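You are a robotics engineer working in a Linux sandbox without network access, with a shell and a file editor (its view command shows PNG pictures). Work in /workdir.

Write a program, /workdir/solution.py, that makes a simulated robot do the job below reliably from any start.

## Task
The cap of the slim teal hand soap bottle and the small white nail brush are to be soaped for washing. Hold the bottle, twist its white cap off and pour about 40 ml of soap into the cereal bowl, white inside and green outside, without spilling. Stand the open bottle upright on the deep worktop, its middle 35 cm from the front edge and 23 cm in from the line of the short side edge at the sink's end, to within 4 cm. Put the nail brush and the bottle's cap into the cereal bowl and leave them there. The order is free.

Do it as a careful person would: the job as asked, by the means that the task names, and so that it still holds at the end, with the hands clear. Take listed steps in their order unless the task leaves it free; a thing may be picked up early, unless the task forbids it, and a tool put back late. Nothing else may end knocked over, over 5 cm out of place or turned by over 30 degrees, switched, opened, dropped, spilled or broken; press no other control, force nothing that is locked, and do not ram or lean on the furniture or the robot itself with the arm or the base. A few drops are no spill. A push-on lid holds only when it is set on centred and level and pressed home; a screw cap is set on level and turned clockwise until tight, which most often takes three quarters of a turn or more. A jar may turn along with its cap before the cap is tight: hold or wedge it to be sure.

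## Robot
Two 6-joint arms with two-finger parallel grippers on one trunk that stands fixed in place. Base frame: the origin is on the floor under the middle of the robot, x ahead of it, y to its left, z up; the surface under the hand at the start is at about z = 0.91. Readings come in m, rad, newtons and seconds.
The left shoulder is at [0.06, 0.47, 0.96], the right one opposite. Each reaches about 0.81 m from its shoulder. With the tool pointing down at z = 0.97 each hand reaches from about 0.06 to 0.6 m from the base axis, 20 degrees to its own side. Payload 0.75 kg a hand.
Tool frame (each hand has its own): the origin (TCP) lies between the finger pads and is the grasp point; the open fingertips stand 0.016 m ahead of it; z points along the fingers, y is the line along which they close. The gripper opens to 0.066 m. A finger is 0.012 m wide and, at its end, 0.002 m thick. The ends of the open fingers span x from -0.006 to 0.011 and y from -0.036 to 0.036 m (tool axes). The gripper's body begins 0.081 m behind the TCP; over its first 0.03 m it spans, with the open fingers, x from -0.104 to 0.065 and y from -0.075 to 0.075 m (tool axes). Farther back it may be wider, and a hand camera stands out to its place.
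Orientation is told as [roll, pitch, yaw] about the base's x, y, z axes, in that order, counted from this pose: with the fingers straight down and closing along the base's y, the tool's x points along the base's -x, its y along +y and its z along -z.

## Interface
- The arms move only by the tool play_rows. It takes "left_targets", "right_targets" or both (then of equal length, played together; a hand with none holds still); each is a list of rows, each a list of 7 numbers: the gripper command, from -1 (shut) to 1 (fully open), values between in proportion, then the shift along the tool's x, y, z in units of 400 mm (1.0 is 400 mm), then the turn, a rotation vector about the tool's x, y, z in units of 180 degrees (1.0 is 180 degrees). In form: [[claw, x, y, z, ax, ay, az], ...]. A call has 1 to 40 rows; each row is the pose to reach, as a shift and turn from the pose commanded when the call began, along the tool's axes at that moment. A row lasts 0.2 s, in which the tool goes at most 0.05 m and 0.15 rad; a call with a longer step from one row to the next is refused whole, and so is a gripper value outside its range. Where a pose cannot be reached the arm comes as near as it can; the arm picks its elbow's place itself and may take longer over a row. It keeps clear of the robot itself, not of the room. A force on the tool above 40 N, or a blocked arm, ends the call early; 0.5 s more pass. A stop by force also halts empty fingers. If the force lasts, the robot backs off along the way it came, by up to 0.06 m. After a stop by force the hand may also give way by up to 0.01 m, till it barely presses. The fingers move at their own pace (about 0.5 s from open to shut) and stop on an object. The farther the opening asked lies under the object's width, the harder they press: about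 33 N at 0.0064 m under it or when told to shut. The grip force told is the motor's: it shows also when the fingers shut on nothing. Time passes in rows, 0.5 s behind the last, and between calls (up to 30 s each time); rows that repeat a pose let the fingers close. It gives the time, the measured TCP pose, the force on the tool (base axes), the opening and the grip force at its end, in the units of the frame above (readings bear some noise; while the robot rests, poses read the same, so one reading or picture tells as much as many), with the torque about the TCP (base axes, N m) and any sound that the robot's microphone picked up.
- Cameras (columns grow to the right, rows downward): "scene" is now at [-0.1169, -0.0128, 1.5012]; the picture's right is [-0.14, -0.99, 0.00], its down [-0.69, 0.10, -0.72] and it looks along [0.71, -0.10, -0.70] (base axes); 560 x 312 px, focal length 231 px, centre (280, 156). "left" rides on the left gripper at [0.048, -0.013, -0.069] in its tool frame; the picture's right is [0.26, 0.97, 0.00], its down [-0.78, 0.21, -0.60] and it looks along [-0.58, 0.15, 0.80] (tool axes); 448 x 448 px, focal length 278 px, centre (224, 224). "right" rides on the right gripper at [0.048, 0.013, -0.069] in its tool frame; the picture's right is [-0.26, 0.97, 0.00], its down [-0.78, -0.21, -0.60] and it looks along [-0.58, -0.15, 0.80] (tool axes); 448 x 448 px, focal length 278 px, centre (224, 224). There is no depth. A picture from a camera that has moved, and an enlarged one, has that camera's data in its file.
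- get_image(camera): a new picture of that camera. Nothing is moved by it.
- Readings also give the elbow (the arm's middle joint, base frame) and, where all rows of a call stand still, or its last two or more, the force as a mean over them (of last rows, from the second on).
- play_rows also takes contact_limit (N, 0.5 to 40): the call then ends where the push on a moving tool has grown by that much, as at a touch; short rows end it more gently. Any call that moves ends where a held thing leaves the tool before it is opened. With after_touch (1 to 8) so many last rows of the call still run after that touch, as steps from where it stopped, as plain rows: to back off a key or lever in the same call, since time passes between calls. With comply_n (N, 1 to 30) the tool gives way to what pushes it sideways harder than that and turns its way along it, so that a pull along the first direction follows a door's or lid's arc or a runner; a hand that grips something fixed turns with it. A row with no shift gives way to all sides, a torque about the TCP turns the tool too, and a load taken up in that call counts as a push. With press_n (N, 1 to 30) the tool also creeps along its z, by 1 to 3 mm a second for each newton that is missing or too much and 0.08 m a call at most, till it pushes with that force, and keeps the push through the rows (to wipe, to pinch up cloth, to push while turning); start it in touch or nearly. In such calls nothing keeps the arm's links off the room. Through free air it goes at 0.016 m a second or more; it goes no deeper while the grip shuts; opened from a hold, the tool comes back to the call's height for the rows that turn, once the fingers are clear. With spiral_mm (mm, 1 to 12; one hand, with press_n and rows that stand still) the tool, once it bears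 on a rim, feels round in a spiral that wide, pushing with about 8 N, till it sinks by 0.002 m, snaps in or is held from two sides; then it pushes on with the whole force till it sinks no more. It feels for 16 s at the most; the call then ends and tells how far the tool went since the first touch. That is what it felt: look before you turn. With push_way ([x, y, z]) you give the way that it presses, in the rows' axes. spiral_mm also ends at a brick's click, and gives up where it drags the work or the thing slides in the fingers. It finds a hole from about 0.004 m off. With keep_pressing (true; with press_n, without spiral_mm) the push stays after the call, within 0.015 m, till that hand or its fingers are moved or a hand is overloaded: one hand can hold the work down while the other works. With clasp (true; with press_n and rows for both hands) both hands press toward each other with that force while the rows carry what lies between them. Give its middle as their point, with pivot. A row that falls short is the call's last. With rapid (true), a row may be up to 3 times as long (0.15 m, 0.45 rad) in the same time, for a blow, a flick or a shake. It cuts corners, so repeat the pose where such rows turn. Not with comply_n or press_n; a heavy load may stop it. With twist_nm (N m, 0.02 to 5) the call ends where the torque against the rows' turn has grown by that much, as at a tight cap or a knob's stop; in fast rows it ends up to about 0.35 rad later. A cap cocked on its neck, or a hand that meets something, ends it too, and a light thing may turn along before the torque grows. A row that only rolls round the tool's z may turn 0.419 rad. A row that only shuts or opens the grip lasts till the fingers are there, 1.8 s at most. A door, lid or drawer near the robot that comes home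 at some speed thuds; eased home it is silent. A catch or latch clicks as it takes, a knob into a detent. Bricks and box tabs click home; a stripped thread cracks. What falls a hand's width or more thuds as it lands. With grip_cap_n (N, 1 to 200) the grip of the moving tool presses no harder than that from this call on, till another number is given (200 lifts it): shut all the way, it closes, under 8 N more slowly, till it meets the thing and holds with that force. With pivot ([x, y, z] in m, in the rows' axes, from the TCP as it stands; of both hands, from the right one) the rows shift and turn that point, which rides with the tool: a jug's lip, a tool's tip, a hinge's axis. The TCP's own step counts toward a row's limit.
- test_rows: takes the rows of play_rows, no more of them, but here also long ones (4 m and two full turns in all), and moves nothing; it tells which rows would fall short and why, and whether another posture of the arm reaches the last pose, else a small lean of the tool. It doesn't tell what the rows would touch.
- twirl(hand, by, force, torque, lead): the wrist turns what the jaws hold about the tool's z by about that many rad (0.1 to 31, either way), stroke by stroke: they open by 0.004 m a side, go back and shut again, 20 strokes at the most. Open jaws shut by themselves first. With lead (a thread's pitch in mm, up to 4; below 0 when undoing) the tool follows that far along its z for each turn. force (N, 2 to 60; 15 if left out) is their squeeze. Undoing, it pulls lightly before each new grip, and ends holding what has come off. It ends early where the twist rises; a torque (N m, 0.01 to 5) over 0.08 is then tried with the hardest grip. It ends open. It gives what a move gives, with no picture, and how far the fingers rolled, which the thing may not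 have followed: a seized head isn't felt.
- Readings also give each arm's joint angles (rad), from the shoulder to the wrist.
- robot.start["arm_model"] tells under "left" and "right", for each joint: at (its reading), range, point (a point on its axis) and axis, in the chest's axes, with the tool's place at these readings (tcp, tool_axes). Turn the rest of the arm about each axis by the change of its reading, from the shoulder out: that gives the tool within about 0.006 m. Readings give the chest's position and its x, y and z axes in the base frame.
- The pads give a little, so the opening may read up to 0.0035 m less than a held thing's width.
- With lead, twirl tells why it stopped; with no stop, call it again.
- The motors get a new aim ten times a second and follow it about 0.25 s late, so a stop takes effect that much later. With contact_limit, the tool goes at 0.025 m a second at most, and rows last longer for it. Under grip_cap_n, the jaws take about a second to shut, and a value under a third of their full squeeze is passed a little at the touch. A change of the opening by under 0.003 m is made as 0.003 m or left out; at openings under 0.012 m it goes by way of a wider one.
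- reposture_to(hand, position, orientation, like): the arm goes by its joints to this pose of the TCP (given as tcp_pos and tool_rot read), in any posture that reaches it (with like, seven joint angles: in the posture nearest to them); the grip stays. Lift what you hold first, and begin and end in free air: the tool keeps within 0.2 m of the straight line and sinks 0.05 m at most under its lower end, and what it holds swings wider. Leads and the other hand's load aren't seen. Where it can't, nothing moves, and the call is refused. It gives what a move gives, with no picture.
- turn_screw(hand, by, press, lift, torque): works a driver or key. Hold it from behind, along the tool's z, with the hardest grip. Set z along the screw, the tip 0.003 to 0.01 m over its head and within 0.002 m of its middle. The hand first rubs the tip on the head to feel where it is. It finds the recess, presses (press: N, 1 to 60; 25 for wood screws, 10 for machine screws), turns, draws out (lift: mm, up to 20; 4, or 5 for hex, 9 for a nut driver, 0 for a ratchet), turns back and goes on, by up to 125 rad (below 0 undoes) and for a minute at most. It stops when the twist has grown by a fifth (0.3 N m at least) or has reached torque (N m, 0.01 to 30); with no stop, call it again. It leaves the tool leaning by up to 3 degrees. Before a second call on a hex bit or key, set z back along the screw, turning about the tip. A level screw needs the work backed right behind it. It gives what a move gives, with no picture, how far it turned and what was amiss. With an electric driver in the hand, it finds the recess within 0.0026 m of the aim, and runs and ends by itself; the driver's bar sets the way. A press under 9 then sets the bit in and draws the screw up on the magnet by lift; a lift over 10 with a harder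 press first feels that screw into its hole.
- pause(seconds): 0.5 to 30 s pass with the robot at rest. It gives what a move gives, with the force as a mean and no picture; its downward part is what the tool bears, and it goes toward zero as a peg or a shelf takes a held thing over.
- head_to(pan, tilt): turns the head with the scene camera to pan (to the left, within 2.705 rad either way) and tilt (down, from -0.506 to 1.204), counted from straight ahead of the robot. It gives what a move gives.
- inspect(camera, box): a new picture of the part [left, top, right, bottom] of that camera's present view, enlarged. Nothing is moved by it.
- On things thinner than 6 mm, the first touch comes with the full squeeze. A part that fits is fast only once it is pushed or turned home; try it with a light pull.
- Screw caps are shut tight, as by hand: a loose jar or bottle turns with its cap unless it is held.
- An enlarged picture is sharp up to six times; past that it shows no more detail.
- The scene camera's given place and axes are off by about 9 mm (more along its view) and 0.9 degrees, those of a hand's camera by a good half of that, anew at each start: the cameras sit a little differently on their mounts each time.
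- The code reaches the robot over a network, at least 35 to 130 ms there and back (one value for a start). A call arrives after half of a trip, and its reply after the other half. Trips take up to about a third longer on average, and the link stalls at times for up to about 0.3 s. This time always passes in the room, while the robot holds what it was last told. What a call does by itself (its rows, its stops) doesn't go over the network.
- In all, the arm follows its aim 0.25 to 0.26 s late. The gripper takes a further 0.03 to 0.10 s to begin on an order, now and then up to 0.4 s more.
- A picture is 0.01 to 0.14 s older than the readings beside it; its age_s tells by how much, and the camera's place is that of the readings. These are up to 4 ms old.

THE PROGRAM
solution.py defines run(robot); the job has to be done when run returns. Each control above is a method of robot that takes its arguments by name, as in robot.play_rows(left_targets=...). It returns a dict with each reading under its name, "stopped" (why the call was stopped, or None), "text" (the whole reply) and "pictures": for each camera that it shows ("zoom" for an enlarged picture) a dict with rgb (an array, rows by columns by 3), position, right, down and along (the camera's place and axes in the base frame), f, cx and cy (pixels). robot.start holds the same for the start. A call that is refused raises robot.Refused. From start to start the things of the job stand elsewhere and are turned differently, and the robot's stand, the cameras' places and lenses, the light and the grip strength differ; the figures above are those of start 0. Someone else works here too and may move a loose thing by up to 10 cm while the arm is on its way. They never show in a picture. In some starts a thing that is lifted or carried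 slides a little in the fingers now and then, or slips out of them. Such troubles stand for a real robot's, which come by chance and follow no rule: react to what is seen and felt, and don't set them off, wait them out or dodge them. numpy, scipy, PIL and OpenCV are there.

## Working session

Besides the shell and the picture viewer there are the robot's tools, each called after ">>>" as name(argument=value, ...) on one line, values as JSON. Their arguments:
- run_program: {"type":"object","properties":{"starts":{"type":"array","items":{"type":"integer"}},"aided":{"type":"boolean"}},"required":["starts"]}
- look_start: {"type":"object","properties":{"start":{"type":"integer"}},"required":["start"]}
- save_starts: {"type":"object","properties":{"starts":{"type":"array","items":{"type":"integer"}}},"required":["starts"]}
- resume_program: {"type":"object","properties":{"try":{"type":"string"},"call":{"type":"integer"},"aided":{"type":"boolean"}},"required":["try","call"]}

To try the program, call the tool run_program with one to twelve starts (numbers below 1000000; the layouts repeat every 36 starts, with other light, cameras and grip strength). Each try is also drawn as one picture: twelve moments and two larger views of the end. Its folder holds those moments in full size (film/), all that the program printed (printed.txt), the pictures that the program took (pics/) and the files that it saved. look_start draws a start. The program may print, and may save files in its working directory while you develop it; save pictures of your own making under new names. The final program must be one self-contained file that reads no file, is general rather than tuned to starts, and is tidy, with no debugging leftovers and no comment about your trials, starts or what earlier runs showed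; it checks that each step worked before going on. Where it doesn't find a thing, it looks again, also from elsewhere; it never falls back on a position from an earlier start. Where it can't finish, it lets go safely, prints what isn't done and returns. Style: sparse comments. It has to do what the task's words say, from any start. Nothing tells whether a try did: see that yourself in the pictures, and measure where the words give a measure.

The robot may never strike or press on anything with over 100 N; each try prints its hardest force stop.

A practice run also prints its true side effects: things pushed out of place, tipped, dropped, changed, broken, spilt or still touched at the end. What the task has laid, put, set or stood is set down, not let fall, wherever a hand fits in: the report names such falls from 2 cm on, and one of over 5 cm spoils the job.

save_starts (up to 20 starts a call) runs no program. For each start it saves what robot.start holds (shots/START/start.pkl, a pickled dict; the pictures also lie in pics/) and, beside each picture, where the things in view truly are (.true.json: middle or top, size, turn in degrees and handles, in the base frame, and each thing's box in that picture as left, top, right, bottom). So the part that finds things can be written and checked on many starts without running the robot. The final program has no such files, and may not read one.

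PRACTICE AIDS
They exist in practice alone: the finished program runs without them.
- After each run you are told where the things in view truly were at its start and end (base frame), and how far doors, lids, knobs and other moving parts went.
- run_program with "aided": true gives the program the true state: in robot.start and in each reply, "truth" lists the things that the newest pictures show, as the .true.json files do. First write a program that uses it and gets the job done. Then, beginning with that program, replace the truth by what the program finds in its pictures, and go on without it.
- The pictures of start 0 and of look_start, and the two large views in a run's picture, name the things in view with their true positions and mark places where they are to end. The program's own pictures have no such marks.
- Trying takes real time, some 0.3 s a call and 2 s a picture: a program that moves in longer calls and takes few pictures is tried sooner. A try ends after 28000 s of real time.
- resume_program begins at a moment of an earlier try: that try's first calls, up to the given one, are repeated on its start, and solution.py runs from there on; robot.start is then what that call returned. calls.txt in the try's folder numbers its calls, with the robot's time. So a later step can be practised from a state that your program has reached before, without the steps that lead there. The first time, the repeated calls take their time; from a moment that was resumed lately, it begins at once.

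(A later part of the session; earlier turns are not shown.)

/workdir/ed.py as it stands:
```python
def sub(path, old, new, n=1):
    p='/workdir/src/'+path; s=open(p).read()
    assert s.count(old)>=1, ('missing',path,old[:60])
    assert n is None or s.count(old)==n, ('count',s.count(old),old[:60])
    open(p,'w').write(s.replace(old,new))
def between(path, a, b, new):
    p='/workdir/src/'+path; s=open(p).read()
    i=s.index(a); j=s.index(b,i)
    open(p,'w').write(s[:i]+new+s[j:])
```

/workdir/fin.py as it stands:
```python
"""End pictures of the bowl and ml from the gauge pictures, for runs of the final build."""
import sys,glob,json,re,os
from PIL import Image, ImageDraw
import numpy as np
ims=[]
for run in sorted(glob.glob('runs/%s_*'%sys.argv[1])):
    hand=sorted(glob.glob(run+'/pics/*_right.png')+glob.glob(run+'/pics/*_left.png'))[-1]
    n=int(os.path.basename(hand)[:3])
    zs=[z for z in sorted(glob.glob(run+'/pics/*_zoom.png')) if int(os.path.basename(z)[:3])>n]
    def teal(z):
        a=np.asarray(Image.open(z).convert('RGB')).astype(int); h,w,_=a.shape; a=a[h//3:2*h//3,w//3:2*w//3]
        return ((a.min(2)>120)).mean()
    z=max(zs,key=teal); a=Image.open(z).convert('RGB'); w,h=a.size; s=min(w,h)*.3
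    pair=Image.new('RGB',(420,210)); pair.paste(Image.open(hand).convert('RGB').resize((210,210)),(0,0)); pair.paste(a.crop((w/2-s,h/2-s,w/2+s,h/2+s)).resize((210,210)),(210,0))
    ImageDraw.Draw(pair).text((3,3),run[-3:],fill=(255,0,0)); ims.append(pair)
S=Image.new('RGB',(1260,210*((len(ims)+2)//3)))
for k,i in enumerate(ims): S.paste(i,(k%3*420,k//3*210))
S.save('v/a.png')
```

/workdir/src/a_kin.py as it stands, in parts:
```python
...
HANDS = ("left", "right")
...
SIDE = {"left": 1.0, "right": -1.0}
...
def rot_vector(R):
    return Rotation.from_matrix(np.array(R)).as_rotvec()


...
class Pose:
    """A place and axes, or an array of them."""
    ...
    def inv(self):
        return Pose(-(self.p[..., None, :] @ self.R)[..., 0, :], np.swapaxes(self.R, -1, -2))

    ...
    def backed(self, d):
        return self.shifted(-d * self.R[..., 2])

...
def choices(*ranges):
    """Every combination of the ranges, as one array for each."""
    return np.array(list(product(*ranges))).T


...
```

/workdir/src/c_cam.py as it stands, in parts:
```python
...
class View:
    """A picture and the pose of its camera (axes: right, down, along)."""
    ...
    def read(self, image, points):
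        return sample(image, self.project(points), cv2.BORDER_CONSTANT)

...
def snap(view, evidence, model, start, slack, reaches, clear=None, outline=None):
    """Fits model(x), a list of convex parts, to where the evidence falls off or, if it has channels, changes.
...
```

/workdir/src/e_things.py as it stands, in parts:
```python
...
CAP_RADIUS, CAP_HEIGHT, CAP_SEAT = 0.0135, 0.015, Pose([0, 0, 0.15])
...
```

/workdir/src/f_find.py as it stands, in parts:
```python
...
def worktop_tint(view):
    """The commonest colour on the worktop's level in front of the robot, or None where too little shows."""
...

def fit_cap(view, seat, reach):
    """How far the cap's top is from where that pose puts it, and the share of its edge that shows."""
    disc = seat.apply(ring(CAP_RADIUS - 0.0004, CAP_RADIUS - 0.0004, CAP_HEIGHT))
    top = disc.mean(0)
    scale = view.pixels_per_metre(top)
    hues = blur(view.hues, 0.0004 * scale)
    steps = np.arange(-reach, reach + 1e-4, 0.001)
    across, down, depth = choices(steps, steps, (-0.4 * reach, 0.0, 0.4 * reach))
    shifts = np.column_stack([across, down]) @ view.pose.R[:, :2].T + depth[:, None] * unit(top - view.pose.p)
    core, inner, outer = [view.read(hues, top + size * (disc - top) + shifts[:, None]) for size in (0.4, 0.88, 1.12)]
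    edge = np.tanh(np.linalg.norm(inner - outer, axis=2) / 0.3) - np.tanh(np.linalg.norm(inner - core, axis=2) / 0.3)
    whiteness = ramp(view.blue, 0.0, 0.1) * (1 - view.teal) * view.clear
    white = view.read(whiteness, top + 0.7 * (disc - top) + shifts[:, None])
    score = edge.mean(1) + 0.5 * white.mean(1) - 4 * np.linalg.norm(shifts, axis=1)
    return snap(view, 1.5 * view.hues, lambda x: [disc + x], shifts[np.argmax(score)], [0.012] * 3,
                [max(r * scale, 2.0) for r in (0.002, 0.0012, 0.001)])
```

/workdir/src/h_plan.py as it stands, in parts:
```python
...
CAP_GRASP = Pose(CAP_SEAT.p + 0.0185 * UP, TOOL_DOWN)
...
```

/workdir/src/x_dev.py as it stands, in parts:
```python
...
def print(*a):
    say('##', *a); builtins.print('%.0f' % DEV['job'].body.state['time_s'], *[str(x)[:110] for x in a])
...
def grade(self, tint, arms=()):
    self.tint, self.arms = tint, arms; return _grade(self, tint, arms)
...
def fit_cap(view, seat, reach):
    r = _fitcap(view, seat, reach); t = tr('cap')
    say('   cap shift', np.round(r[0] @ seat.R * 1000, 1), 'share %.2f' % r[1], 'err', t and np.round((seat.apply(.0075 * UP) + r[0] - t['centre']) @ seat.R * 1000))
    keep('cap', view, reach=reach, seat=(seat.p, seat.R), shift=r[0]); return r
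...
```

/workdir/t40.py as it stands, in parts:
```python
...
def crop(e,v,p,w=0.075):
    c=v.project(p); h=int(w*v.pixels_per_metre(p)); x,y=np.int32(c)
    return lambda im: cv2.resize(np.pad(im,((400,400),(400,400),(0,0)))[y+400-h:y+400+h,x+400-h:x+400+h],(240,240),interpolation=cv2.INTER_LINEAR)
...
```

View /workdir/v/a.png

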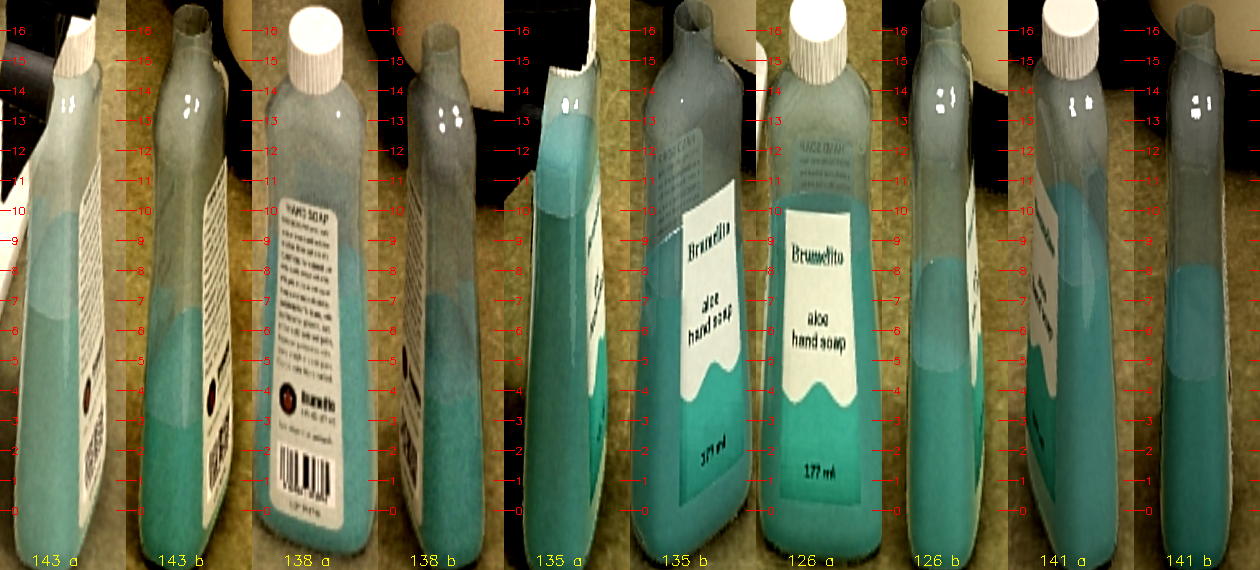

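View /workdir/v/b.png

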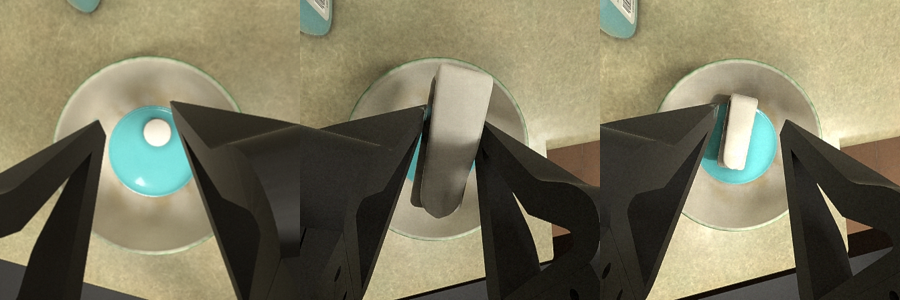

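>>> run_program(starts=[144,145,146,147,148,149,150,151,152,153,154,155], aided=false)

```text
start 144: the program ran to its end; ended at 370 s after 288 calls; force stops 0; side effects: none; picture: runs/040_start144/film.png
truly, at the start (base frame, m): hand soap bottle middle [0.559, 0.026, 0.991], turned -150.0 degrees; cereal bowl middle [0.348, -0.146, 0.944], turned -174.0 degrees; deep worktop top [0.64, 0.42, 0.91], turned -90.0 degrees; nail brush middle [0.459, 0.239, 0.929], turned -154.0 degrees; lid middle [0.559, 0.026, 1.068], turned -150.0 degrees; cucumber end middle [0.575, 0.235, 0.933], turned -90.0 degrees; scrubbing brush middle [0.37, 0.443, 0.952], turned -90.0 degrees; carrot top middle [0.6, 0.19, 0.933], turned -90.0 degrees
truly, at the end (base frame, m): hand soap bottle middle [0.601, -0.003, 0.991], turned -114.0 degrees; cereal bowl middle [0.348, -0.146, 0.944], turned -174.0 degrees; deep worktop top [0.64, 0.42, 0.91], turned -90.0 degrees; nail brush middle [0.339, -0.162, 0.939], turned -33.0 degrees; lid middle [0.37, -0.145, 0.925], turned 27.0 degrees; scrubbing brush middle [0.37, 0.443, 0.952], turned -90.0 degrees; mug middle [0.37, 0.582, 0.957], turned -90.0 degrees; mug middle [0.37, 0.732, 0.957], turned -90.0 degrees; potato middle [0.585, 0.335, 0.939], turned -70.0 degrees; side plate middle [0.613, 0.59, 0.92], turned -90.0 degrees; spoon middle [0.605, 0.447, 0.919], turned -10.0 degrees; cucumber end middle [0.575, 0.235, 0.933], turned -90.0 degrees; potato middle [0.66, 0.315, 0.939], turned -20.0 degrees
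truly, parts that move: cutlery drawer slides from 0 (shut) to 420 (open) mm: 0 at the start, 0 to 0 on the way, 0 at the end; kettle lid turns from 0 (shut) to 82 (open) degrees: -0 at the start, -0 to -0 on the way, -0 at the end; towel drawer slides from 0 (shut) to 420 (open) mm: 0 at the start, 0 to 0 on the way, 0 at the end

start 145: the program ran to its end; ended at 339 s after 288 calls; force stops 0; side effects: none; picture: runs/040_start145/film.png
truly, at the start (base frame, m): hand soap bottle middle [0.538, 0.068, 0.991], turned 22.0 degrees; cereal bowl middle [0.37, -0.145, 0.944], turned -130.0 degrees; deep worktop top [0.64, 0.42, 0.91], turned -90.0 degrees; nail brush middle [0.358, 0.092, 0.929], turned -74.0 degrees; lid middle [0.538, 0.068, 1.068], turned 22.0 degrees; scrubbing brush middle [0.37, 0.443, 0.952], turned -90.0 degrees; cucumber end middle [0.575, 0.235, 0.933], turned -90.0 degrees; carrot top middle [0.6, 0.19, 0.933], turned -90.0 degrees
truly, at the end (base frame, m): hand soap bottle middle [0.606, -0.003, 0.991], turned 61.0 degrees; cereal bowl middle [0.37, -0.145, 0.944], turned -130.0 degrees; deep worktop top [0.64, 0.42, 0.91], turned -90.0 degrees; nail brush middle [0.371, -0.127, 0.939], turned -2.0 degrees; lid middle [0.387, -0.159, 0.925], turned 126.0 degrees; scrubbing brush middle [0.37, 0.443, 0.952], turned -90.0 degrees; mug middle [0.37, 0.582, 0.957], turned -90.0 degrees; mug middle [0.37, 0.732, 0.957], turned -90.0 degrees; potato middle [0.585, 0.335, 0.939], turned -70.0 degrees; side plate middle [0.613, 0.59, 0.92], turned -90.0 degrees; spoon middle [0.605, 0.447, 0.919], turned -10.0 degrees; cucumber end middle [0.575, 0.235, 0.933], turned -90.0 degrees; potato middle [0.66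, 0.315, 0.939], turned -20.0 degrees
truly, parts that move: kettle lid turns from 0 (shut) to 82 (open) degrees: -0 at the start, -0 to -0 on the way, -0 at the end; cutlery drawer slides from 0 (shut) to 420 (open) mm: 0 at the start, 0 to 0 on the way, 0 at the end; towel drawer slides from 0 (shut) to 420 (open) mm: 0 at the start, 0 to 0 on the way, 0 at the end

start 146: the program ran to its end; ended at 359 s after 288 calls; force stops 0; side effects: none; picture: runs/040_start146/film.png
truly, at the start (base frame, m): hand soap bottle middle [0.54, 0.158, 0.991], turned 138.0 degrees; cereal bowl middle [0.561, -0.057, 0.944], turned -148.0 degrees; deep worktop top [0.64, 0.52, 0.91], turned -90.0 degrees; nail brush middle [0.35, 0.166, 0.929], turned -81.0 degrees; lid middle [0.54, 0.158, 1.068], turned 138.0 degrees; cucumber end middle [0.575, 0.335, 0.933], turned -90.0 degrees; carrot top middle [0.6, 0.29, 0.933], turned -90.0 degrees; scrubbing brush middle [0.37, 0.543, 0.952], turned -90.0 degrees; potato middle [0.585, 0.435, 0.939], turned -70.0 degrees
truly, at the end (base frame, m): hand soap bottle middle [0.604, 0.1, 0.991], turned 172.0 degrees; cereal bowl middle [0.561, -0.057, 0.944], turned -148.0 degrees; deep worktop top [0.64, 0.52, 0.91], turned -90.0 degrees; nail brush middle [0.56, -0.052, 0.944], turned -133.0 degrees; lid middle [0.589, -0.065, 0.931], turned -104.0 degrees; scrubbing brush middle [0.37, 0.543, 0.952], turned -90.0 degrees; mug middle [0.37, 0.682, 0.957], turned -90.0 degrees; potato middle [0.585, 0.435, 0.939], turned -70.0 degrees; cucumber end middle [0.575, 0.335, 0.933], turned -90.0 degrees; spoon middle [0.605, 0.547, 0.919], turned -10.0 degrees; carrot top middle [0.6, 0.29, 0.933],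 turned -90.0 degrees; potato middle [0.66, 0.415, 0.939], turned -20.0 degrees; plastic board middle [0.63, 0.36, 0.915], turned -90.0 degrees; mug middle [0.37, 0.832, 0.957], turned -90.0 degrees; squeezed lime half middle [0.65, 0.325, 0.932], turned -90.0 degrees; side plate middle [0.613, 0.69, 0.92], turned -90.0 degrees
truly, parts that move: cutlery drawer slides from 0 (shut) to 420 (open) mm: 0 at the start, 0 to 0 on the way, 0 at the end; kettle lid turns from 0 (shut) to 82 (open) degrees: -0 at the start, -0 to -0 on the way, -0 at the end; kettle switch turns from 0 (shut) to 14 (open) degrees: 0 at the start, 0 to 0 on the way, 0 at the end; towel drawer slides from 0 (shut) to 420 (open) mm: 0 at the start, 0 to 0 on the way, 0 at the end

start 147: the program ran to its end; ended at 348 s after 268 calls; force stops 0; side effects: none; picture: runs/040_start147/film.png
truly, at the start (base frame, m): hand soap bottle middle [0.529, -0.101, 0.991], turned 3.0 degrees; cereal bowl middle [0.408, -0.019, 0.944], turned 87.0 degrees; deep worktop top [0.64, 0.42, 0.91], turned -90.0 degrees; nail brush middle [0.546, 0.087, 0.929], turned 170.0 degrees; lid middle [0.529, -0.101, 1.068], turned 3.0 degrees; scrubbing brush middle [0.37, 0.443, 0.952], turned -90.0 degrees; mug middle [0.37, 0.582, 0.957], turned -90.0 degrees; mug middle [0.37, 0.732, 0.957], turned -90.0 degrees; potato middle [0.585, 0.335, 0.939], turned -70.0 degrees; side plate middle [0.613, 0.59, 0.92], turned -90.0 degrees; spoon middle [0.605, 0.447, 0.919], turned -10.0 degrees; cucumber end middle [0.575, 0.235, 0.933], turned -90.0 degrees; potato middle [0.66, 0.315, 0.939], turned -20.0 degrees
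truly, at the end (base frame, m): hand soap bottle middle [0.609, 0.0, 0.991], turned 82.0 degrees; cereal bowl middle [0.408, -0.019, 0.944], turned 87.0 degrees; deep worktop top [0.64, 0.42, 0.91], turned -90.0 degrees; nail brush middle [0.412, -0.012, 0.943], turned 152.0 degrees; lid middle [0.406, -0.046, 0.93], turned 128.0 degrees; scrubbing brush middle [0.37, 0.443, 0.952], turned -90.0 degrees; mug middle [0.37, 0.582, 0.957], turned -90.0 degrees; mug middle [0.37, 0.732, 0.957], turned -90.0 degrees; potato middle [0.585, 0.335, 0.939], turned -70.0 degrees; spoon middle [0.605, 0.447, 0.919], turned -10.0 degrees; side plate middle [0.613, 0.59, 0.92], turned -90.0 degrees; cucumber end middle [0.575, 0.235, 0.933], turned -90.0 degrees; potato middle [0.66, 0.315, 0.939], turned -20.0 degrees
truly, parts that move: kettle lid turns from 0 (shut) to 82 (open) degrees: -0 at the start, -0 to -0 on the way, -0 at the end; cutlery drawer slides from 0 (shut) to 420 (open) mm: 0 at the start, 0 to 0 on the way, 0 at the end

start 148: the program ran to its end; ended at 351 s after 273 calls; force stops 0; side effects: none; picture: runs/040_start148/film.png
truly, at the start (base frame, m): hand soap bottle middle [0.518, -0.12, 0.991], turned 2.0 degrees; cereal bowl middle [0.355, -0.196, 0.944], turned -105.0 degrees; deep worktop top [0.64, 0.27, 0.91], turned -90.0 degrees; nail brush middle [0.372, -0.025, 0.929], turned 75.0 degrees; lid middle [0.518, -0.12, 1.068], turned 2.0 degrees; mug middle [0.37, 0.432, 0.957], turned -90.0 degrees; mug middle [0.37, 0.582, 0.957], turned -90.0 degrees; scrubbing brush middle [0.37, 0.293, 0.952], turned -90.0 degrees; tumbler middle [0.37, 0.75, 0.956], turned -90.0 degrees; side plate middle [0.613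, 0.44, 0.92], turned -90.0 degrees
truly, at the end (base frame, m): hand soap bottle middle [0.606, -0.147, 0.991], turned -9.0 degrees; cereal bowl middle [0.355, -0.196, 0.944], turned -105.0 degrees; deep worktop top [0.64, 0.27, 0.91], turned -90.0 degrees; nail brush middle [0.342, -0.185, 0.938], turned 52.0 degrees; lid middle [0.37, -0.212, 0.927], turned -66.0 degrees; mug middle [0.37, 0.432, 0.957], turned -90.0 degrees; mug middle [0.37, 0.582, 0.957], turned -90.0 degrees; scrubbing brush middle [0.37, 0.293, 0.952], turned -90.0 degrees; tumbler middle [0.37, 0.75, 0.956], turned -90.0 degrees; side plate middle [0.613, 0.44, 0.92], turned -90.0 degrees; wide utensil drawer middle [0.465, 0.518, 0.756], slid to 0.0 (shut 0.0, open 0.42); spoon middle [0.605, 0.297, 0.919], turned -10.0 degrees
truly, parts that move: wide utensil drawer slides from 0 (shut) to 420 (open) mm: 0 at the start, 0 to 0 on the way, 0 at the end; soap pump slides from 0 (shut) to 13 (open) mm: -0 at the start, -0 to -0 on the way, -0 at the end; kettle lid turns from 0 (shut) to 82 (open) degrees: -0 at the start, -0 to -0 on the way, -0 at the end; cutlery drawer slides from 0 (shut) to 420 (open) mm: 0 at the start, 0 to 0 on the way, 0 at the end

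start 149: the program ran to its end; ended at 344 s after 258 calls; force stops 0; side effects: none; picture: runs/040_start149/film.png
truly, at the start (base frame, m): hand soap bottle middle [0.603, -0.164, 0.991], turned -166.0 degrees; cereal bowl middle [0.457, -0.259, 0.944], turned 172.0 degrees; deep worktop top [0.69, 0.27, 0.91], turned -90.0 degrees; nail brush middle [0.487, 0.063, 0.929], turned 29.0 degrees; lid middle [0.603, -0.164, 1.068], turned -166.0 degrees; mug middle [0.42, 0.432, 0.957], turned -90.0 degrees; mug middle [0.42, 0.582, 0.957], turned -90.0 degrees; scrubbing brush middle [0.42, 0.293, 0.952], turned -90.0 degrees; tumbler middle [0.42, 0.75, 0.956], turned -90.0 degrees; side plate middle [0.663, 0.44, 0.92], turned -90.0 degrees
truly, at the end (base frame, m): hand soap bottle middle [0.654, -0.144, 0.991], turned 172.0 degrees; cereal bowl middle [0.457, -0.259, 0.944], turned 172.0 degrees; deep worktop top [0.69, 0.27, 0.91], turned -90.0 degrees; nail brush middle [0.45, -0.281, 0.942], turned 160.0 degrees; lid middle [0.47, -0.256, 0.925], turned 168.0 degrees; mug middle [0.42, 0.432, 0.957], turned -90.0 degrees; mug middle [0.42, 0.582, 0.957], turned -90.0 degrees; scrubbing brush middle [0.42, 0.293, 0.952], turned -90.0 degrees; tumbler middle [0.42, 0.75, 0.956], turned -90.0 degrees; side plate middle [0.663, 0.44, 0.92], turned -90.0 degrees
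truly, parts that move: soap pump slides from 0 (shut) to 13 (open) mm: -0 at the start, -0 to -0 on the way, -0 at the end; wide utensil drawer slides from 0 (shut) to 420 (open) mm: 0 at the start, 0 to 0 on the way, 0 at the end; kettle lid turns from 0 (shut) to 82 (open) degrees: -0 at the start, -0 to -0 on the way, -0 at the end; cutlery drawer slides from 0 (shut) to 420 (open) mm: 0 at the start, 0 to 0 on the way, 0 at the end

start 150: the program ran to its end; ended at 347 s after 259 calls; force stops 0; side effects: none; picture: runs/040_start150/film.png
truly, at the start (base frame, m): hand soap bottle middle [0.556, -0.027, 0.991], turned 180.0 degrees; cereal bowl middle [0.404, -0.235, 0.944], turned -96.0 degrees; deep worktop top [0.64, 0.32, 0.91], turned -90.0 degrees; nail brush middle [0.37, 0.169, 0.929], turned 50.0 degrees; lid middle [0.556, -0.027, 1.068], turned 180.0 degrees; mug middle [0.37, 0.482, 0.957], turned -90.0 degrees; scrubbing brush middle [0.37, 0.343, 0.952], turned -90.0 degrees; mug middle [0.37, 0.632, 0.957], turned -90.0 degrees; side plate middle [0.613, 0.49, 0.92], turned -90.0 degrees; tumbler middle [0.37, 0.8, 0.956], turned -90.0 degrees; potato middle [0.585, 0.235, 0.939], turned -70.0 degrees; spoon middle [0.605, 0.347, 0.919], turned -10.0 degrees; wide utensil drawer middle [0.465, 0.568, 0.756], slid to 0.0 (shut 0.0, open 0.42)
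truly, at the end (base frame, m): hand soap bottle middle [0.602, -0.1, 0.991], turned 167.0 degrees; cereal bowl middle [0.404, -0.235, 0.944], turned -96.0 degrees; deep worktop top [0.64, 0.32, 0.91], turned -90.0 degrees; nail brush middle [0.4, -0.23, 0.948], turned 154.0 degrees; lid middle [0.419, -0.249, 0.925], turned 22.0 degrees; mug middle [0.37, 0.482, 0.957], turned -90.0 degrees; scrubbing brush middle [0.37, 0.343, 0.952], turned -90.0 degrees; mug middle [0.37, 0.632, 0.957], turned -90.0 degrees; side plate middle [0.613, 0.49, 0.92], turned -90.0 degrees; tumbler middle [0.37, 0.8, 0.956], turned -90.0 degrees; potato middle [0.585, 0.235, 0.939], turned -70.0 degrees; spoon middle [0.605, 0.347, 0.919], turned -10.0 degrees; wide utensil drawer middle [0.465, 0.568, 0.756], slid to 0.0 (shut 0.0, open 0.42)
truly, parts that move: wide utensil drawer slides from 0 (shut) to 420 (open) mm: 0 at the start, 0 to 0 on the way, 0 at the end; soap pump slides from 0 (shut) to 13 (open) mm: -0 at the start, -0 to -0 on the way, -0 at the end; kettle lid turns from 0 (shut) to 82 (open) degrees: -0 at the start, -0 to -0 on the way, -0 at the end; cutlery drawer slides from 0 (shut) to 420 (open) mm: 0 at the start, 0 to 0 on the way, 0 at the end; towel drawer slides from 0 (shut) to 420 (open) mm: 0 at the start, 0 to 0 on the way, 0 at the end

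start 151: the program ran to its end; ended at 390 s after 304 calls; force stops 0; side effects: none; picture: runs/040_start151/film.png
truly, at the start (base frame, m): hand soap bottle middle [0.603, -0.003, 0.991], turned 128.0 degrees; cereal bowl middle [0.407, -0.131, 0.944], turned 61.0 degrees; deep worktop top [0.69, 0.37, 0.91], turned -90.0 degrees; nail brush middle [0.401, 0.132, 0.929], turned -46.0 degrees; lid middle [0.603, -0.003, 1.068], turned 128.0 degrees; scrubbing brush middle [0.42, 0.393, 0.952], turned -90.0 degrees; cucumber end middle [0.625, 0.185, 0.933], turned -90.0 degrees
truly, at the end (base frame, m): hand soap bottle middle [0.641, -0.077, 0.991], turned -113.0 degrees; cereal bowl middle [0.407, -0.131, 0.944], turned 61.0 degrees; deep worktop top [0.69, 0.37, 0.91], turned -90.0 degrees; nail brush middle [0.402, -0.134, 0.941], turned 109.0 degrees; mug middle [0.42, 0.532, 0.957], turned -90.0 degrees; scrubbing brush middle [0.42, 0.393, 0.952], turned -90.0 degrees; mug middle [0.42, 0.682, 0.957], turned -90.0 degrees; potato middle [0.635, 0.285, 0.939], turned -70.0 degrees; side plate middle [0.663, 0.54, 0.92], turned -90.0 degrees
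truly, parts that move: cutlery drawer slides from 0 (shut) to 420 (open) mm: 0 at the start, 0 to 0 on the way, 0 at the end; kettle lid turns from 0 (shut) to 82 (open) degrees: -0 at the start, -0 to -0 on the way, -0 at the end
Trouble in standing the bottle in its place: the bottle has slid in the fingers

start 152: the program ran to its end; ended at 426 s after 366 calls; force stops 0; side effects: none; picture: runs/040_start152/film.png
truly, at the start (base frame, m): hand soap bottle middle [0.556, 0.16, 0.991], turned -149.0 degrees; cereal bowl middle [0.334, -0.014, 0.944], turned 143.0 degrees; deep worktop top [0.64, 0.52, 0.91], turned -90.0 degrees; nail brush middle [0.351, 0.185, 0.929], turned -72.0 degrees; lid middle [0.556, 0.16, 1.068], turned -149.0 degrees; cucumber end middle [0.575, 0.335, 0.933], turned -90.0 degrees; scrubbing brush middle [0.37, 0.543, 0.952], turned -90.0 degrees; carrot top middle [0.6, 0.29, 0.933], turned -90.0 degrees
truly, at the end (base frame, m): hand soap bottle middle [0.609, 0.096, 0.991], turned 164.0 degrees; cereal bowl middle [0.334, -0.014, 0.944], turned 143.0 degrees; deep worktop top [0.64, 0.52, 0.91], turned -90.0 degrees; nail brush middle [0.331, -0.021, 0.952], turned -114.0 degrees; lid middle [0.327, -0.012, 0.925], turned 21.0 degrees; scrubbing brush middle [0.37, 0.543, 0.952], turned -90.0 degrees; mug middle [0.37, 0.682, 0.957], turned -90.0 degrees; potato middle [0.585, 0.435, 0.939], turned -70.0 degrees; cucumber end middle [0.575, 0.335, 0.933], turned -90.0 degrees; carrot top middle [0.6, 0.29, 0.933], turned -90.0 degrees; spoon middle [0.605, 0.547, 0.919], turned -10.0 degrees; plastic board middle [0.63, 0.36, 0.915], turned -90.0 degrees; potato middle [0.66, 0.415, 0.939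], turned -20.0 degrees; mug middle [0.37, 0.832, 0.957], turned -90.0 degrees; squeezed lime half middle [0.65, 0.325, 0.932], turned -90.0 degrees; side plate middle [0.613, 0.69, 0.92], turned -90.0 degrees
truly, parts that move: cutlery drawer slides from 0 (shut) to 420 (open) mm: 0 at the start, 0 to 0 on the way, 0 at the end; kettle lid turns from 0 (shut) to 82 (open) degrees: -0 at the start, -0 to -0 on the way, -0 at the end; towel drawer slides from 0 (shut) to 420 (open) mm: 0 at the start, 0 to 0 on the way, 0 at the end
Trouble in unscrewing the cap: the fingers didn't shut well on the cap
Trouble in unscrewing the cap: the bottle has slid in the fingers
Trouble in unscrewing the cap: the fingers didn't shut well on the cap
Trouble in unscrewing the cap: the bottle has slid in the fingers

start 153: the program ran to its end; ended at 385 s after 317 calls; force stops 0; side effects: none; picture: runs/040_start153/film.png
truly, at the start (base frame, m): hand soap bottle middle [0.53, 0.05, 0.991], turned 35.0 degrees; cereal bowl middle [0.364, -0.121, 0.944], turned -72.0 degrees; deep worktop top [0.64, 0.42, 0.91], turned -90.0 degrees; nail brush middle [0.431, 0.138, 0.929], turned -169.0 degrees; lid middle [0.53, 0.05, 1.068], turned 35.0 degrees; scrubbing brush middle [0.37, 0.443, 0.952], turned -90.0 degrees; cucumber end middle [0.575, 0.235, 0.933], turned -90.0 degrees; carrot top middle [0.6, 0.19, 0.933], turned -90.0 degrees
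truly, at the end (base frame, m): hand soap bottle middle [0.605, 0.0, 0.991], turned 65.0 degrees; cereal bowl middle [0.364, -0.121, 0.944], turned -72.0 degrees; deep worktop top [0.64, 0.42, 0.91], turned -90.0 degrees; nail brush middle [0.368, -0.129, 0.95], turned 134.0 degrees; lid middle [0.363, -0.1, 0.925], turned 52.0 degrees; scrubbing brush middle [0.37, 0.443, 0.952], turned -90.0 degrees; mug middle [0.37, 0.582, 0.957], turned -90.0 degrees; mug middle [0.37, 0.732, 0.957], turned -90.0 degrees; potato middle [0.585, 0.335, 0.939], turned -70.0 degrees; spoon middle [0.605, 0.447, 0.919], turned -10.0 degrees; side plate middle [0.613, 0.59, 0.92], turned -90.0 degrees; cucumber end middle [0.575, 0.235, 0.933], turned -90.0 degrees; potato middle [0.66, 0.315, 0.939], turned -20.0 degrees; plastic board middle [0.63, 0.26, 0.915], turned -90.0 degrees
truly, parts that move: cutlery drawer slides from 0 (shut) to 420 (open) mm: 0 at the start, 0 to 0 on the way, 0 at the end; kettle lid turns from 0 (shut) to 82 (open) degrees: -0 at the start, -0 to -0 on the way, -0 at the end; towel drawer slides from 0 (shut) to 420 (open) mm: 0 at the start, 0 to 0 on the way, 0 at the end
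Trouble in unscrewing the cap: the bottle has slid in the fingers
Trouble in standing the bottle in its place: the bottle has slid in the fingers

start 154: the program ran to its end; ended at 280 s after 216 calls; force stops 0; side effects: none; picture: runs/040_start154/film.png
truly, at the start (base frame, m): hand soap bottle middle [0.553, 0.175, 0.991], turned 81.0 degrees; cereal bowl middle [0.374, 0.042, 0.944], turned 99.0 degrees; deep worktop top [0.64, 0.52, 0.91], turned -90.0 degrees; nail brush middle [0.395, 0.322, 0.929], turned 50.0 degrees; lid middle [0.553, 0.175, 1.068], turned 81.0 degrees; cucumber end middle [0.575, 0.335, 0.933], turned -90.0 degrees; carrot top middle [0.6, 0.29, 0.933], turned -90.0 degrees; scrubbing brush middle [0.37, 0.543, 0.952], turned -90.0 degrees
truly, at the end (base frame, m): hand soap bottle middle [0.599, 0.099, 0.991], turned 163.0 degrees; cereal bowl middle [0.374, 0.042, 0.944], turned 99.0 degrees; deep worktop top [0.64, 0.52, 0.91], turned -90.0 degrees; nail brush middle [0.37, 0.035, 0.95], turned 62.0 degrees; lid middle [0.376, 0.063, 0.925], turned 141.0 degrees; scrubbing brush middle [0.37, 0.543, 0.952], turned -90.0 degrees; mug middle [0.37, 0.682, 0.957], turned -90.0 degrees; potato middle [0.585, 0.435, 0.939], turned -70.0 degrees; cucumber end middle [0.575, 0.335, 0.933], turned -90.0 degrees; carrot top middle [0.6, 0.29, 0.933], turned -90.0 degrees; spoon middle [0.605, 0.547, 0.919], turned -10.0 degrees; plastic board middle [0.63, 0.36, 0.915], turned -90.0 degrees; potato middle [0.66, 0.415, 0.939], turned -20.0 degrees; mug middle [0.37, 0.832, 0.957], turned -90.0 degrees; squeezed lime half middle [0.65, 0.325, 0.932], turned -90.0 degrees; side plate middle [0.613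, 0.69, 0.92], turned -90.0 degrees
truly, parts that move: cutlery drawer slides from 0 (shut) to 420 (open) mm: 0 at the start, 0 to 0 on the way, 0 at the end; kettle lid turns from 0 (shut) to 82 (open) degrees: -0 at the start, -0 to -0 on the way, -0 at the end

start 155: the program ran to its end; ended at 475 s after 359 calls; force stops 0; side effects: none; picture: runs/040_start155/film.png
truly, at the start (base frame, m): hand soap bottle middle [0.564, -0.069, 0.991], turned 106.0 degrees; cereal bowl middle [0.634, -0.213, 0.944], turned 75.0 degrees; deep worktop top [0.69, 0.37, 0.91], turned -90.0 degrees; nail brush middle [0.489, 0.227, 0.929], turned -140.0 degrees; lid middle [0.564, -0.069, 1.068], turned 106.0 degrees; mug middle [0.42, 0.532, 0.957], turned -90.0 degrees; scrubbing brush middle [0.42, 0.393, 0.952], turned -90.0 degrees; mug middle [0.42, 0.682, 0.957], turned -90.0 degrees; side plate middle [0.663, 0.54, 0.92], turned -90.0 degrees; potato middle [0.635, 0.285, 0.939], turned -70.0 degrees
truly, at the end (base frame, m): hand soap bottle middle [0.654, -0.05, 0.991], turned -164.0 degrees; cereal bowl middle [0.634, -0.213, 0.944], turned 75.0 degrees; deep worktop top [0.69, 0.37, 0.91], turned -90.0 degrees; nail brush middle [0.63, -0.22, 0.948], turned -168.0 degrees; lid middle [0.648, -0.199, 0.925], turned -154.0 degrees; mug middle [0.42, 0.532, 0.957], turned -90.0 degrees; scrubbing brush middle [0.42, 0.393, 0.952], turned -90.0 degrees; mug middle [0.42, 0.682, 0.957], turned -90.0 degrees; potato middle [0.635, 0.285, 0.939], turned -70.0 degrees; side plate middle [0.663, 0.54, 0.92], turned -90.0 degrees
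truly, parts that move: kettle lid turns from 0 (shut) to 82 (open) degrees: -0 at the start, -0 to -0 on the way, -0 at the end; cutlery drawer slides from 0 (shut) to 420 (open) mm: 0 at the start, 0 to 0 on the way, 0 at the end
Trouble in putting the nail brush in the bowl: the nail brush has been moved
```

```bash
cd /workdir; export OMP_NUM_THREADS=1; python3 ml.py 040; python3 fin.py 040; cp v/a.png v/b.png; sed -n 60,200p runs/040_start152/calls.txt | awk '{printf "%s:%s:%s ", $1,$2,substr($4,1,4)}'; echo; ls runs/040_start152/pics/*.png | sed 's/.*\///;s/.png//' | sed -n 18,75p | tr '\n' ' '
```

```text
144 30.1(0.8) 47.7(0.9) 43.2(0.9)
145 39.5(1.0) 43.2(1.0) 43.8(1.0)
146 32.3(1.0) 39.8(1.0) 39.9(1.0)
147 38.7(1.0) 54.4(1.0) 49.6(1.0)
148 38.0(0.9) 43.6(0.9) 44.9(1.0)
149 32.7(0.9) 48.9(0.9) 44.6(0.8)
150 37.7(0.9) 41.7(0.9) 43.9(0.9)
151 36.0(1.0) 41.1(1.0) 42.5(1.0)
152 28.8(1.0) 43.9(1.0) 39.9(1.0)
153 33.9(1.0) 49.5(1.0) 45.2(1.0)
154 26.2(1.0) 44.6(1.0) 40.5(1.0)
155 32.9(1.0) 40.2(1.0) 41.9(1.0)
60:72.1:insp 61:72.2:insp 62:72.8:get_ 63:73.9:play 64:74.7:play 65:74.7:insp 66:74.8:insp 67:74.9:insp 68:75.0:insp 69:76.8:play 70:76.9:insp 71:77.0:insp 72:77.5:get_ 73:77.6:insp 74:77.7:insp 75:78.1:get_ 76:79.5:play 77:80.9:play 78:82.6:play 79:90.0:play 80:90.0:insp 81:90.8:play 82:91.6:play 83:91.6:insp 84:92.8:play 85:97.1:play 86:98.0:play 87:98.8:play 88:99.5:play 89:99.6:get_ 90:101.8:play 91:102.6:play 92:102.6:get_ 93:103.8:play 94:105.6:play 95:106.5:play 96:107.9:play 97:109.3:play 98:110.6:play 99:110.7:insp 100:110.7:insp 101:114.7:play 102:118.8:play 103:119.5:play 104:119.6:insp 105:119.6:insp 106:120.5:play 107:120.5:insp 108:120.6:insp 109:123.0:play 110:123.7:play 111:124.6:play 112:124.6:insp 113:124.7:insp 114:127.3:play 115:128.3:play 116:129.2:play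 117:130.2:play 118:131.2:play 119:132.1:play 120:133.3:play 121:135.2:play 122:135.3:insp 123:137.6:play 124:137.7:insp 125:139.7:play 126:139.7:get_ 127:140.8:play 128:141.6:play 129:141.6:insp 130:143.6:play 131:143.7:insp 132:143.7:insp 133:145.5:play 134:145.6:insp 135:145.6:insp 136:146.4:play 137:147.2:play 138:147.2:insp 139:147.3:insp 140:147.4:insp 141:147.5:insp 142:149.4:play 143:150.1:play 144:150.9:play 145:150.9:insp 146:151.0:insp 147:151.1:insp 148:151.2:insp 149:152.9:play 150:153.8:play 151:154.5:play 152:155.7:play 153:157.2:play 154:161.5:play 155:162.2:play 156:163.0:play 157:163.8:play 158:164.6:play 159:164.7:insp 160:165.7:play 161:170.6:play 162:171.3:play 163:172.2:play 164:173.0:play 165:173.0:get_ 166:175.0:play 167:175.8:play 168:175.8:get_ 169:177.0:play 170:178.8:play 171:179.6:play 172:180.8:play 173:181.9:play 174:183.5:play 175:183.6:insp 176:183.6:insp 177:188.5:play 178:191.7:play 179:191.7:insp 180:192.9:play 181:193.7:play 182:193.7:insp 183:193.8:insp 184:193.9:insp 185:194.7:play 186:194.7:insp 187:194.8:insp 188:198.1:play 189:199.1:play 190:199.8:play 191:199.9:insp 192:199.9:insp 193:202.8:play 194:203.7:play 195:204.9:play 196:206.8:play 197:206.9:insp 198:208.9:play 199:208.9:insp 200:211.0:play 
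034_right 036_right 039_right 043_right 046_right 052_left 056_right 059_zoom 060_zoom 061_zoom 062_zoom 063_zoom 065_left 069_zoom 071_zoom 072_zoom 073_left 077_zoom 078_zoom 079_zoom 080_zoom 082_zoom 083_zoom 084_left 085_zoom 086_zoom 087_left 094_zoom 097_zoom 104_right 108_right 116_zoom 117_zoom 122_zoom 123_zoom 125_zoom 126_zoom 130_zoom 131_zoom 142_zoom 144_zoom 146_left 149_zoom 152_zoom 153_zoom 155_zoom 156_zoom 159_zoom 160_zoom 161_zoom 162_zoom 166_zoom 167_zoom 168_zoom 169_zoom 182_zoom 189_right 192_right 
```

View /workdir/v/b.png

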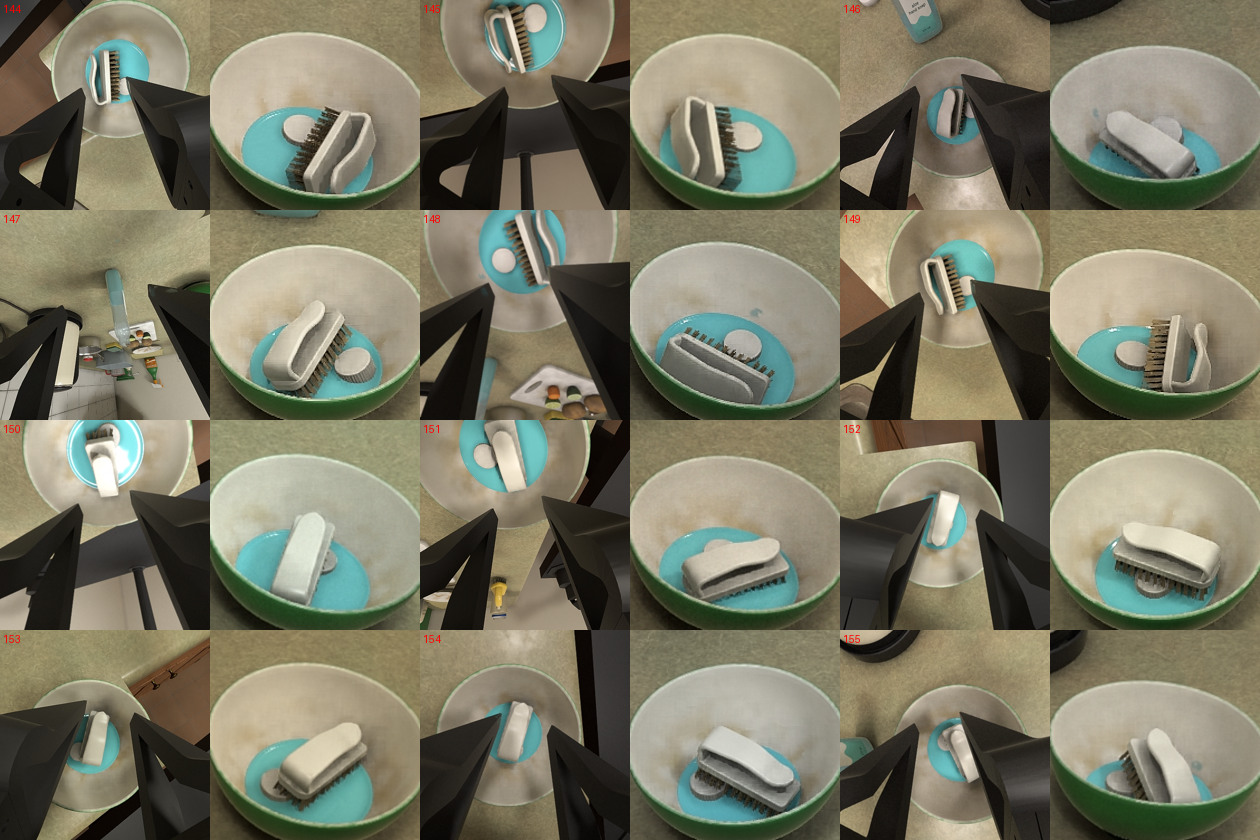

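```bash
cd /workdir; cat > mm.py <<'EOF'
import sys,glob
from PIL import Image, ImageDraw
run=sys.argv[1]; ims=[]
for n in sys.argv[2].split(','):
    p=glob.glob('runs/%s/pics/%03d_*.png'%(run,int(n)))[0]; a=Image.open(p).convert('RGB'); w,h=a.size
    if w>h: a=a.crop(((w-h)//2,0,(w+h)//2,h))
    a=a.resize((320,320)); ImageDraw.Draw(a).text((3,3),n,fill=(255,0,0)); ims.append(a)
S=Image.new('RGB',(1280,320*((len(ims)+3)//4)))
for k,i in enumerate(ims): S.paste(i,(k%4*320,k//4*320))
S.save('v/a.png')
EOF
ls runs/040_start152/pics/*.png | sed 's/.*\///;s/.png//' | sed -n 74,112p | tr '\n' ' '; python3 mm.py 040_start152 94,97,104,108,125,182,189,192
```

```text
189_right 192_right 200_zoom 201_zoom 205_zoom 208_zoom 209_zoom 210_zoom 212_zoom 213_zoom 217_zoom 218_zoom 224_zoom 226_zoom 228_left 231_zoom 234_zoom 235_zoom 237_zoom 238_zoom 241_zoom 242_zoom 243_zoom 244_zoom 248_zoom 249_zoom 250_zoom 251_zoom 261_zoom 265_right 268_right 286_zoom 287_zoom 289_zoom 294_zoom 295_zoom 297_zoom 300_zoom 302_zoom 
```

View /workdir/v/a.png

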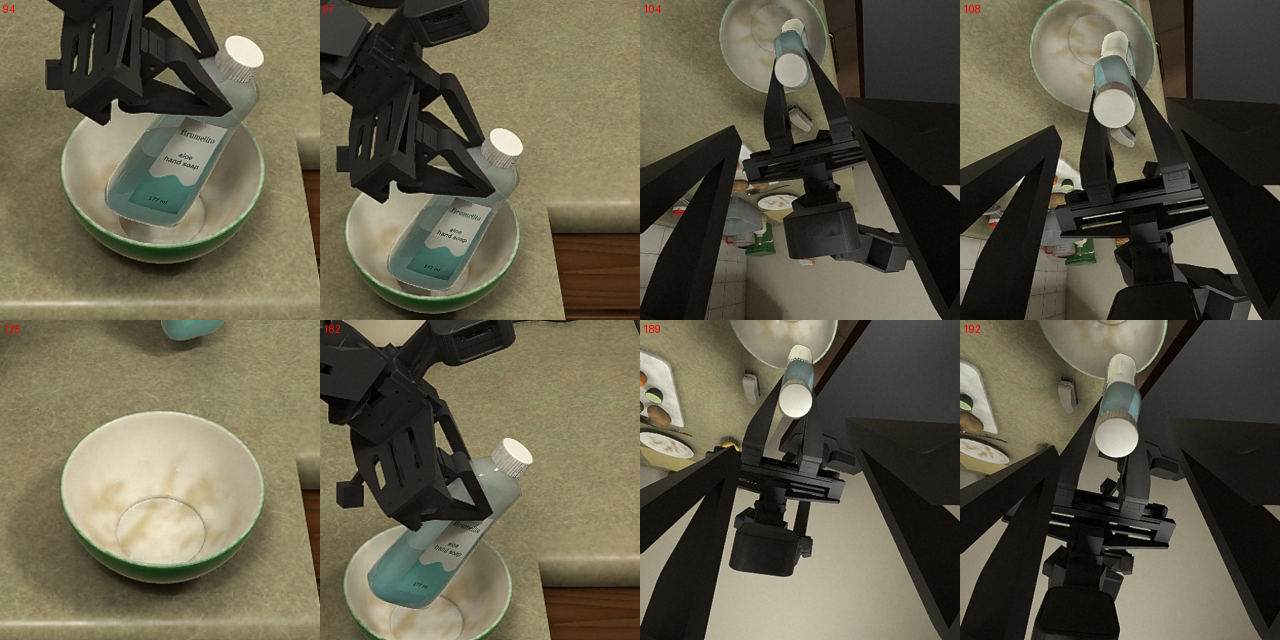

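```bash
cd /workdir; export OMP_NUM_THREADS=1; cat > capt.py <<'EOF'
import sys,glob,json,os,time
from PIL import Image
src=''.join(open(f).read() for f in sorted(glob.glob('/workdir/src/[a-k]_*.py'))); exec(compile(src,'sol','exec'),globals())
np.set_printoptions(suppress=True,precision=0,linewidth=200)
def load(p):
    d=json.load(open(p[:-3]+'json')); d['rgb']=np.asarray(Image.open(p).convert('RGB')); v=View(d); v.close=True; return v
def tool_of(v,hand):
    s=SIDE[hand]; R=np.array([[.26*s,.97,0],[-.78,.21*s,-.6],[-.58,.15*s,.8]]).T; U,_,Vt=np.linalg.svd(R)
    return v.pose*Pose([.048,-.013*s,-.069],U@Vt).inv()
def firsts(run):
    """first looks at the cap: the tool then goes about 35 mm along its z to the next look of the same hand"""
    out=[]
    for hand in HANDS:
        ps=sorted(glob.glob(run+'/pics/*_%s.png'%hand)); tint=next(t for t in (worktop_tint(load(p)) for p in ps[1:]) if t is not None)
        T=[tool_of(load(p),hand) for p in ps]
        for a,b,p,p2 in zip(T,T[1:],ps,ps[1:]):
            d=(a.inv()*b).p
            if .01<d[2]<.065 and np.hypot(*d[:2])<.04 and a.p[2]>1.13 and np.linalg.norm(rot_vector(a.R.T@b.R))<.1 and int(os.path.basename(p2)[:3])-int(os.path.basename(p)[:3])<7: out.append((p,hand,tint,a,d))
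    return out
if __name__=='__main__':
  for run in sorted(sum([glob.glob('runs/%s*'%a) for a in sys.argv[1:]],[])):
    for p,hand,tint,tool,d in firsts(run):
        v=load(p).grade(tint); seat=tool.backed(-.06); t=time.time()
        sh,share=fit_cap(v,seat*CAP_GRASP.inv()*CAP_SEAT,*ARGS) if (ARGS:=eval(os.environ.get('A','(0.025,)'))) else 0
        print(run[-3:],os.path.basename(p)[:3],'ran',(d-[0,0,.035])*1000,'fit',sh@tool.R*1000,'%.2f'%share,'%.1fs'%(time.time()-t))
EOF
python3 capt.py 040 036_start113 036_start115
```

```text
113 115 ran [ 0. -5.  5.] fit [-3. -9.  6.] 1.00 0.0s
113 198 ran [  3.  -2. -10.] fit [ 1. -6. -8.] 1.00 0.0s
115 105 ran [-4. -3.  2.] fit [-10.  -5.   3.] 1.00 0.0s
144 100 ran [-5. -7. -0.] fit [-1. -4.  2.] 1.00 0.0s
145 101 ran [-1. -1. -2.] fit [ -7.   1. -12.] 0.98 0.0s
146 100 ran [-1. -1.  1.] fit [-4. -4.  6.] 1.00 0.0s
147 107 ran [ 1.  3. -2.] fit [ 3. -1. -8.] 1.00 0.0s
148 109 ran [ 6.  3. -0.] fit [11. -0. -7.] 1.00 0.0s
149 106 ran [ 9. -2. -1.] fit [11. -9. -5.] 1.00 0.0s
150 102 ran [-2. -5. -8.] fit [ 0.  1. -7.] 1.00 0.0s
151 104 ran [-12.  -2.   3.] fit [-12.  -4.   1.] 1.00 0.0s
152 104 ran [12. -3. 20.] fit [16. -1. 23.] 1.00 0.0s
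152 189 ran [10. -0. 18.] fit [11.  0. 18.] 1.00 0.0s
152 265 ran [-3. -3.  3.] fit [-0. -4.  3.] 1.00 0.0s
153 112 ran [ 6. -4. -3.] fit [ 5. -2. -1.] 1.00 0.0s
154 098 ran [-5.  4.  1.] fit [-7.  8. -2.] 1.00 0.0s
155 149 ran [-0.  6. -4.] fit [  6.   2. -13.] 1.00 0.0s
```

```bash
cd /workdir; export OMP_NUM_THREADS=1; cat > /tmp/e.py <<'EOF'
from ed import *
sub('f_find.py', 'def fit_cap(view, seat, reach):', 'def fit_cap(view, seat, reach, depths):')
sub('f_find.py', 'choices(steps, steps, (-0.4 * reach, 0.0, 0.4 * reach))', 'choices(steps, steps, depths)')
sub('f_find.py', '''    return snap(view, 1.5 * view.hues, lambda x: [disc + x], shifts[np.argmax(score)], [0.012] * 3,''',
 '''    return snap(view, 1.5 * view.hues, lambda x: [disc + x], shifts[np.argmax(score)], [0.012] * 3,''')
EOF
PYTHONPATH=. python3 /tmp/e.py; A="(0.025,np.arange(-0.01,0.061,0.01))" python3 capt.py 040 036_start113 036_start115
```

```text
113 115 ran [ 0. -5.  5.] fit [-3. -9.  6.] 1.00 0.1s
113 198 ran [  3.  -2. -10.] fit [ 1. -6. -8.] 1.00 0.1s
115 105 ran [-4. -3.  2.] fit [-10.  -5.   3.] 1.00 0.1s
144 100 ran [-5. -7. -0.] fit [-1. -4.  2.] 1.00 0.1s
145 101 ran [-1. -1. -2.] fit [ -7.   1. -12.] 0.98 0.1s
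146 100 ran [-1. -1.  1.] fit [-4. -4.  6.] 1.00 0.1s
147 107 ran [ 1.  3. -2.] fit [ 3. -1. -8.] 1.00 0.1s
148 109 ran [ 6.  3. -0.] fit [11. -0. -7.] 1.00 0.1s
149 106 ran [ 9. -2. -1.] fit [11. -9. -5.] 1.00 0.1s
150 102 ran [-2. -5. -8.] fit [ 0.  1. -7.] 1.00 0.1s
151 104 ran [-12.  -2.   3.] fit [-12.  -4.   2.] 1.00 0.1s
152 104 ran [12. -3. 20.] fit [13. -4. 40.] 1.00 0.1s
152 189 ran [10. -0. 18.] fit [ 6. -1. 31.] 1.00 0.1s
152 265 ran [-3. -3.  3.] fit [-0. -4.  3.] 1.00 0.1s
153 112 ran [ 6. -4. -3.] fit [ 5. -2. -1.] 1.00 0.1s
154 098 ran [-5.  4.  1.] fit [-7.  8. -2.] 1.00 0.1s
155 149 ran [-0.  6. -4.] fit [  6.   2. -13.] 1.00 0.1s
```

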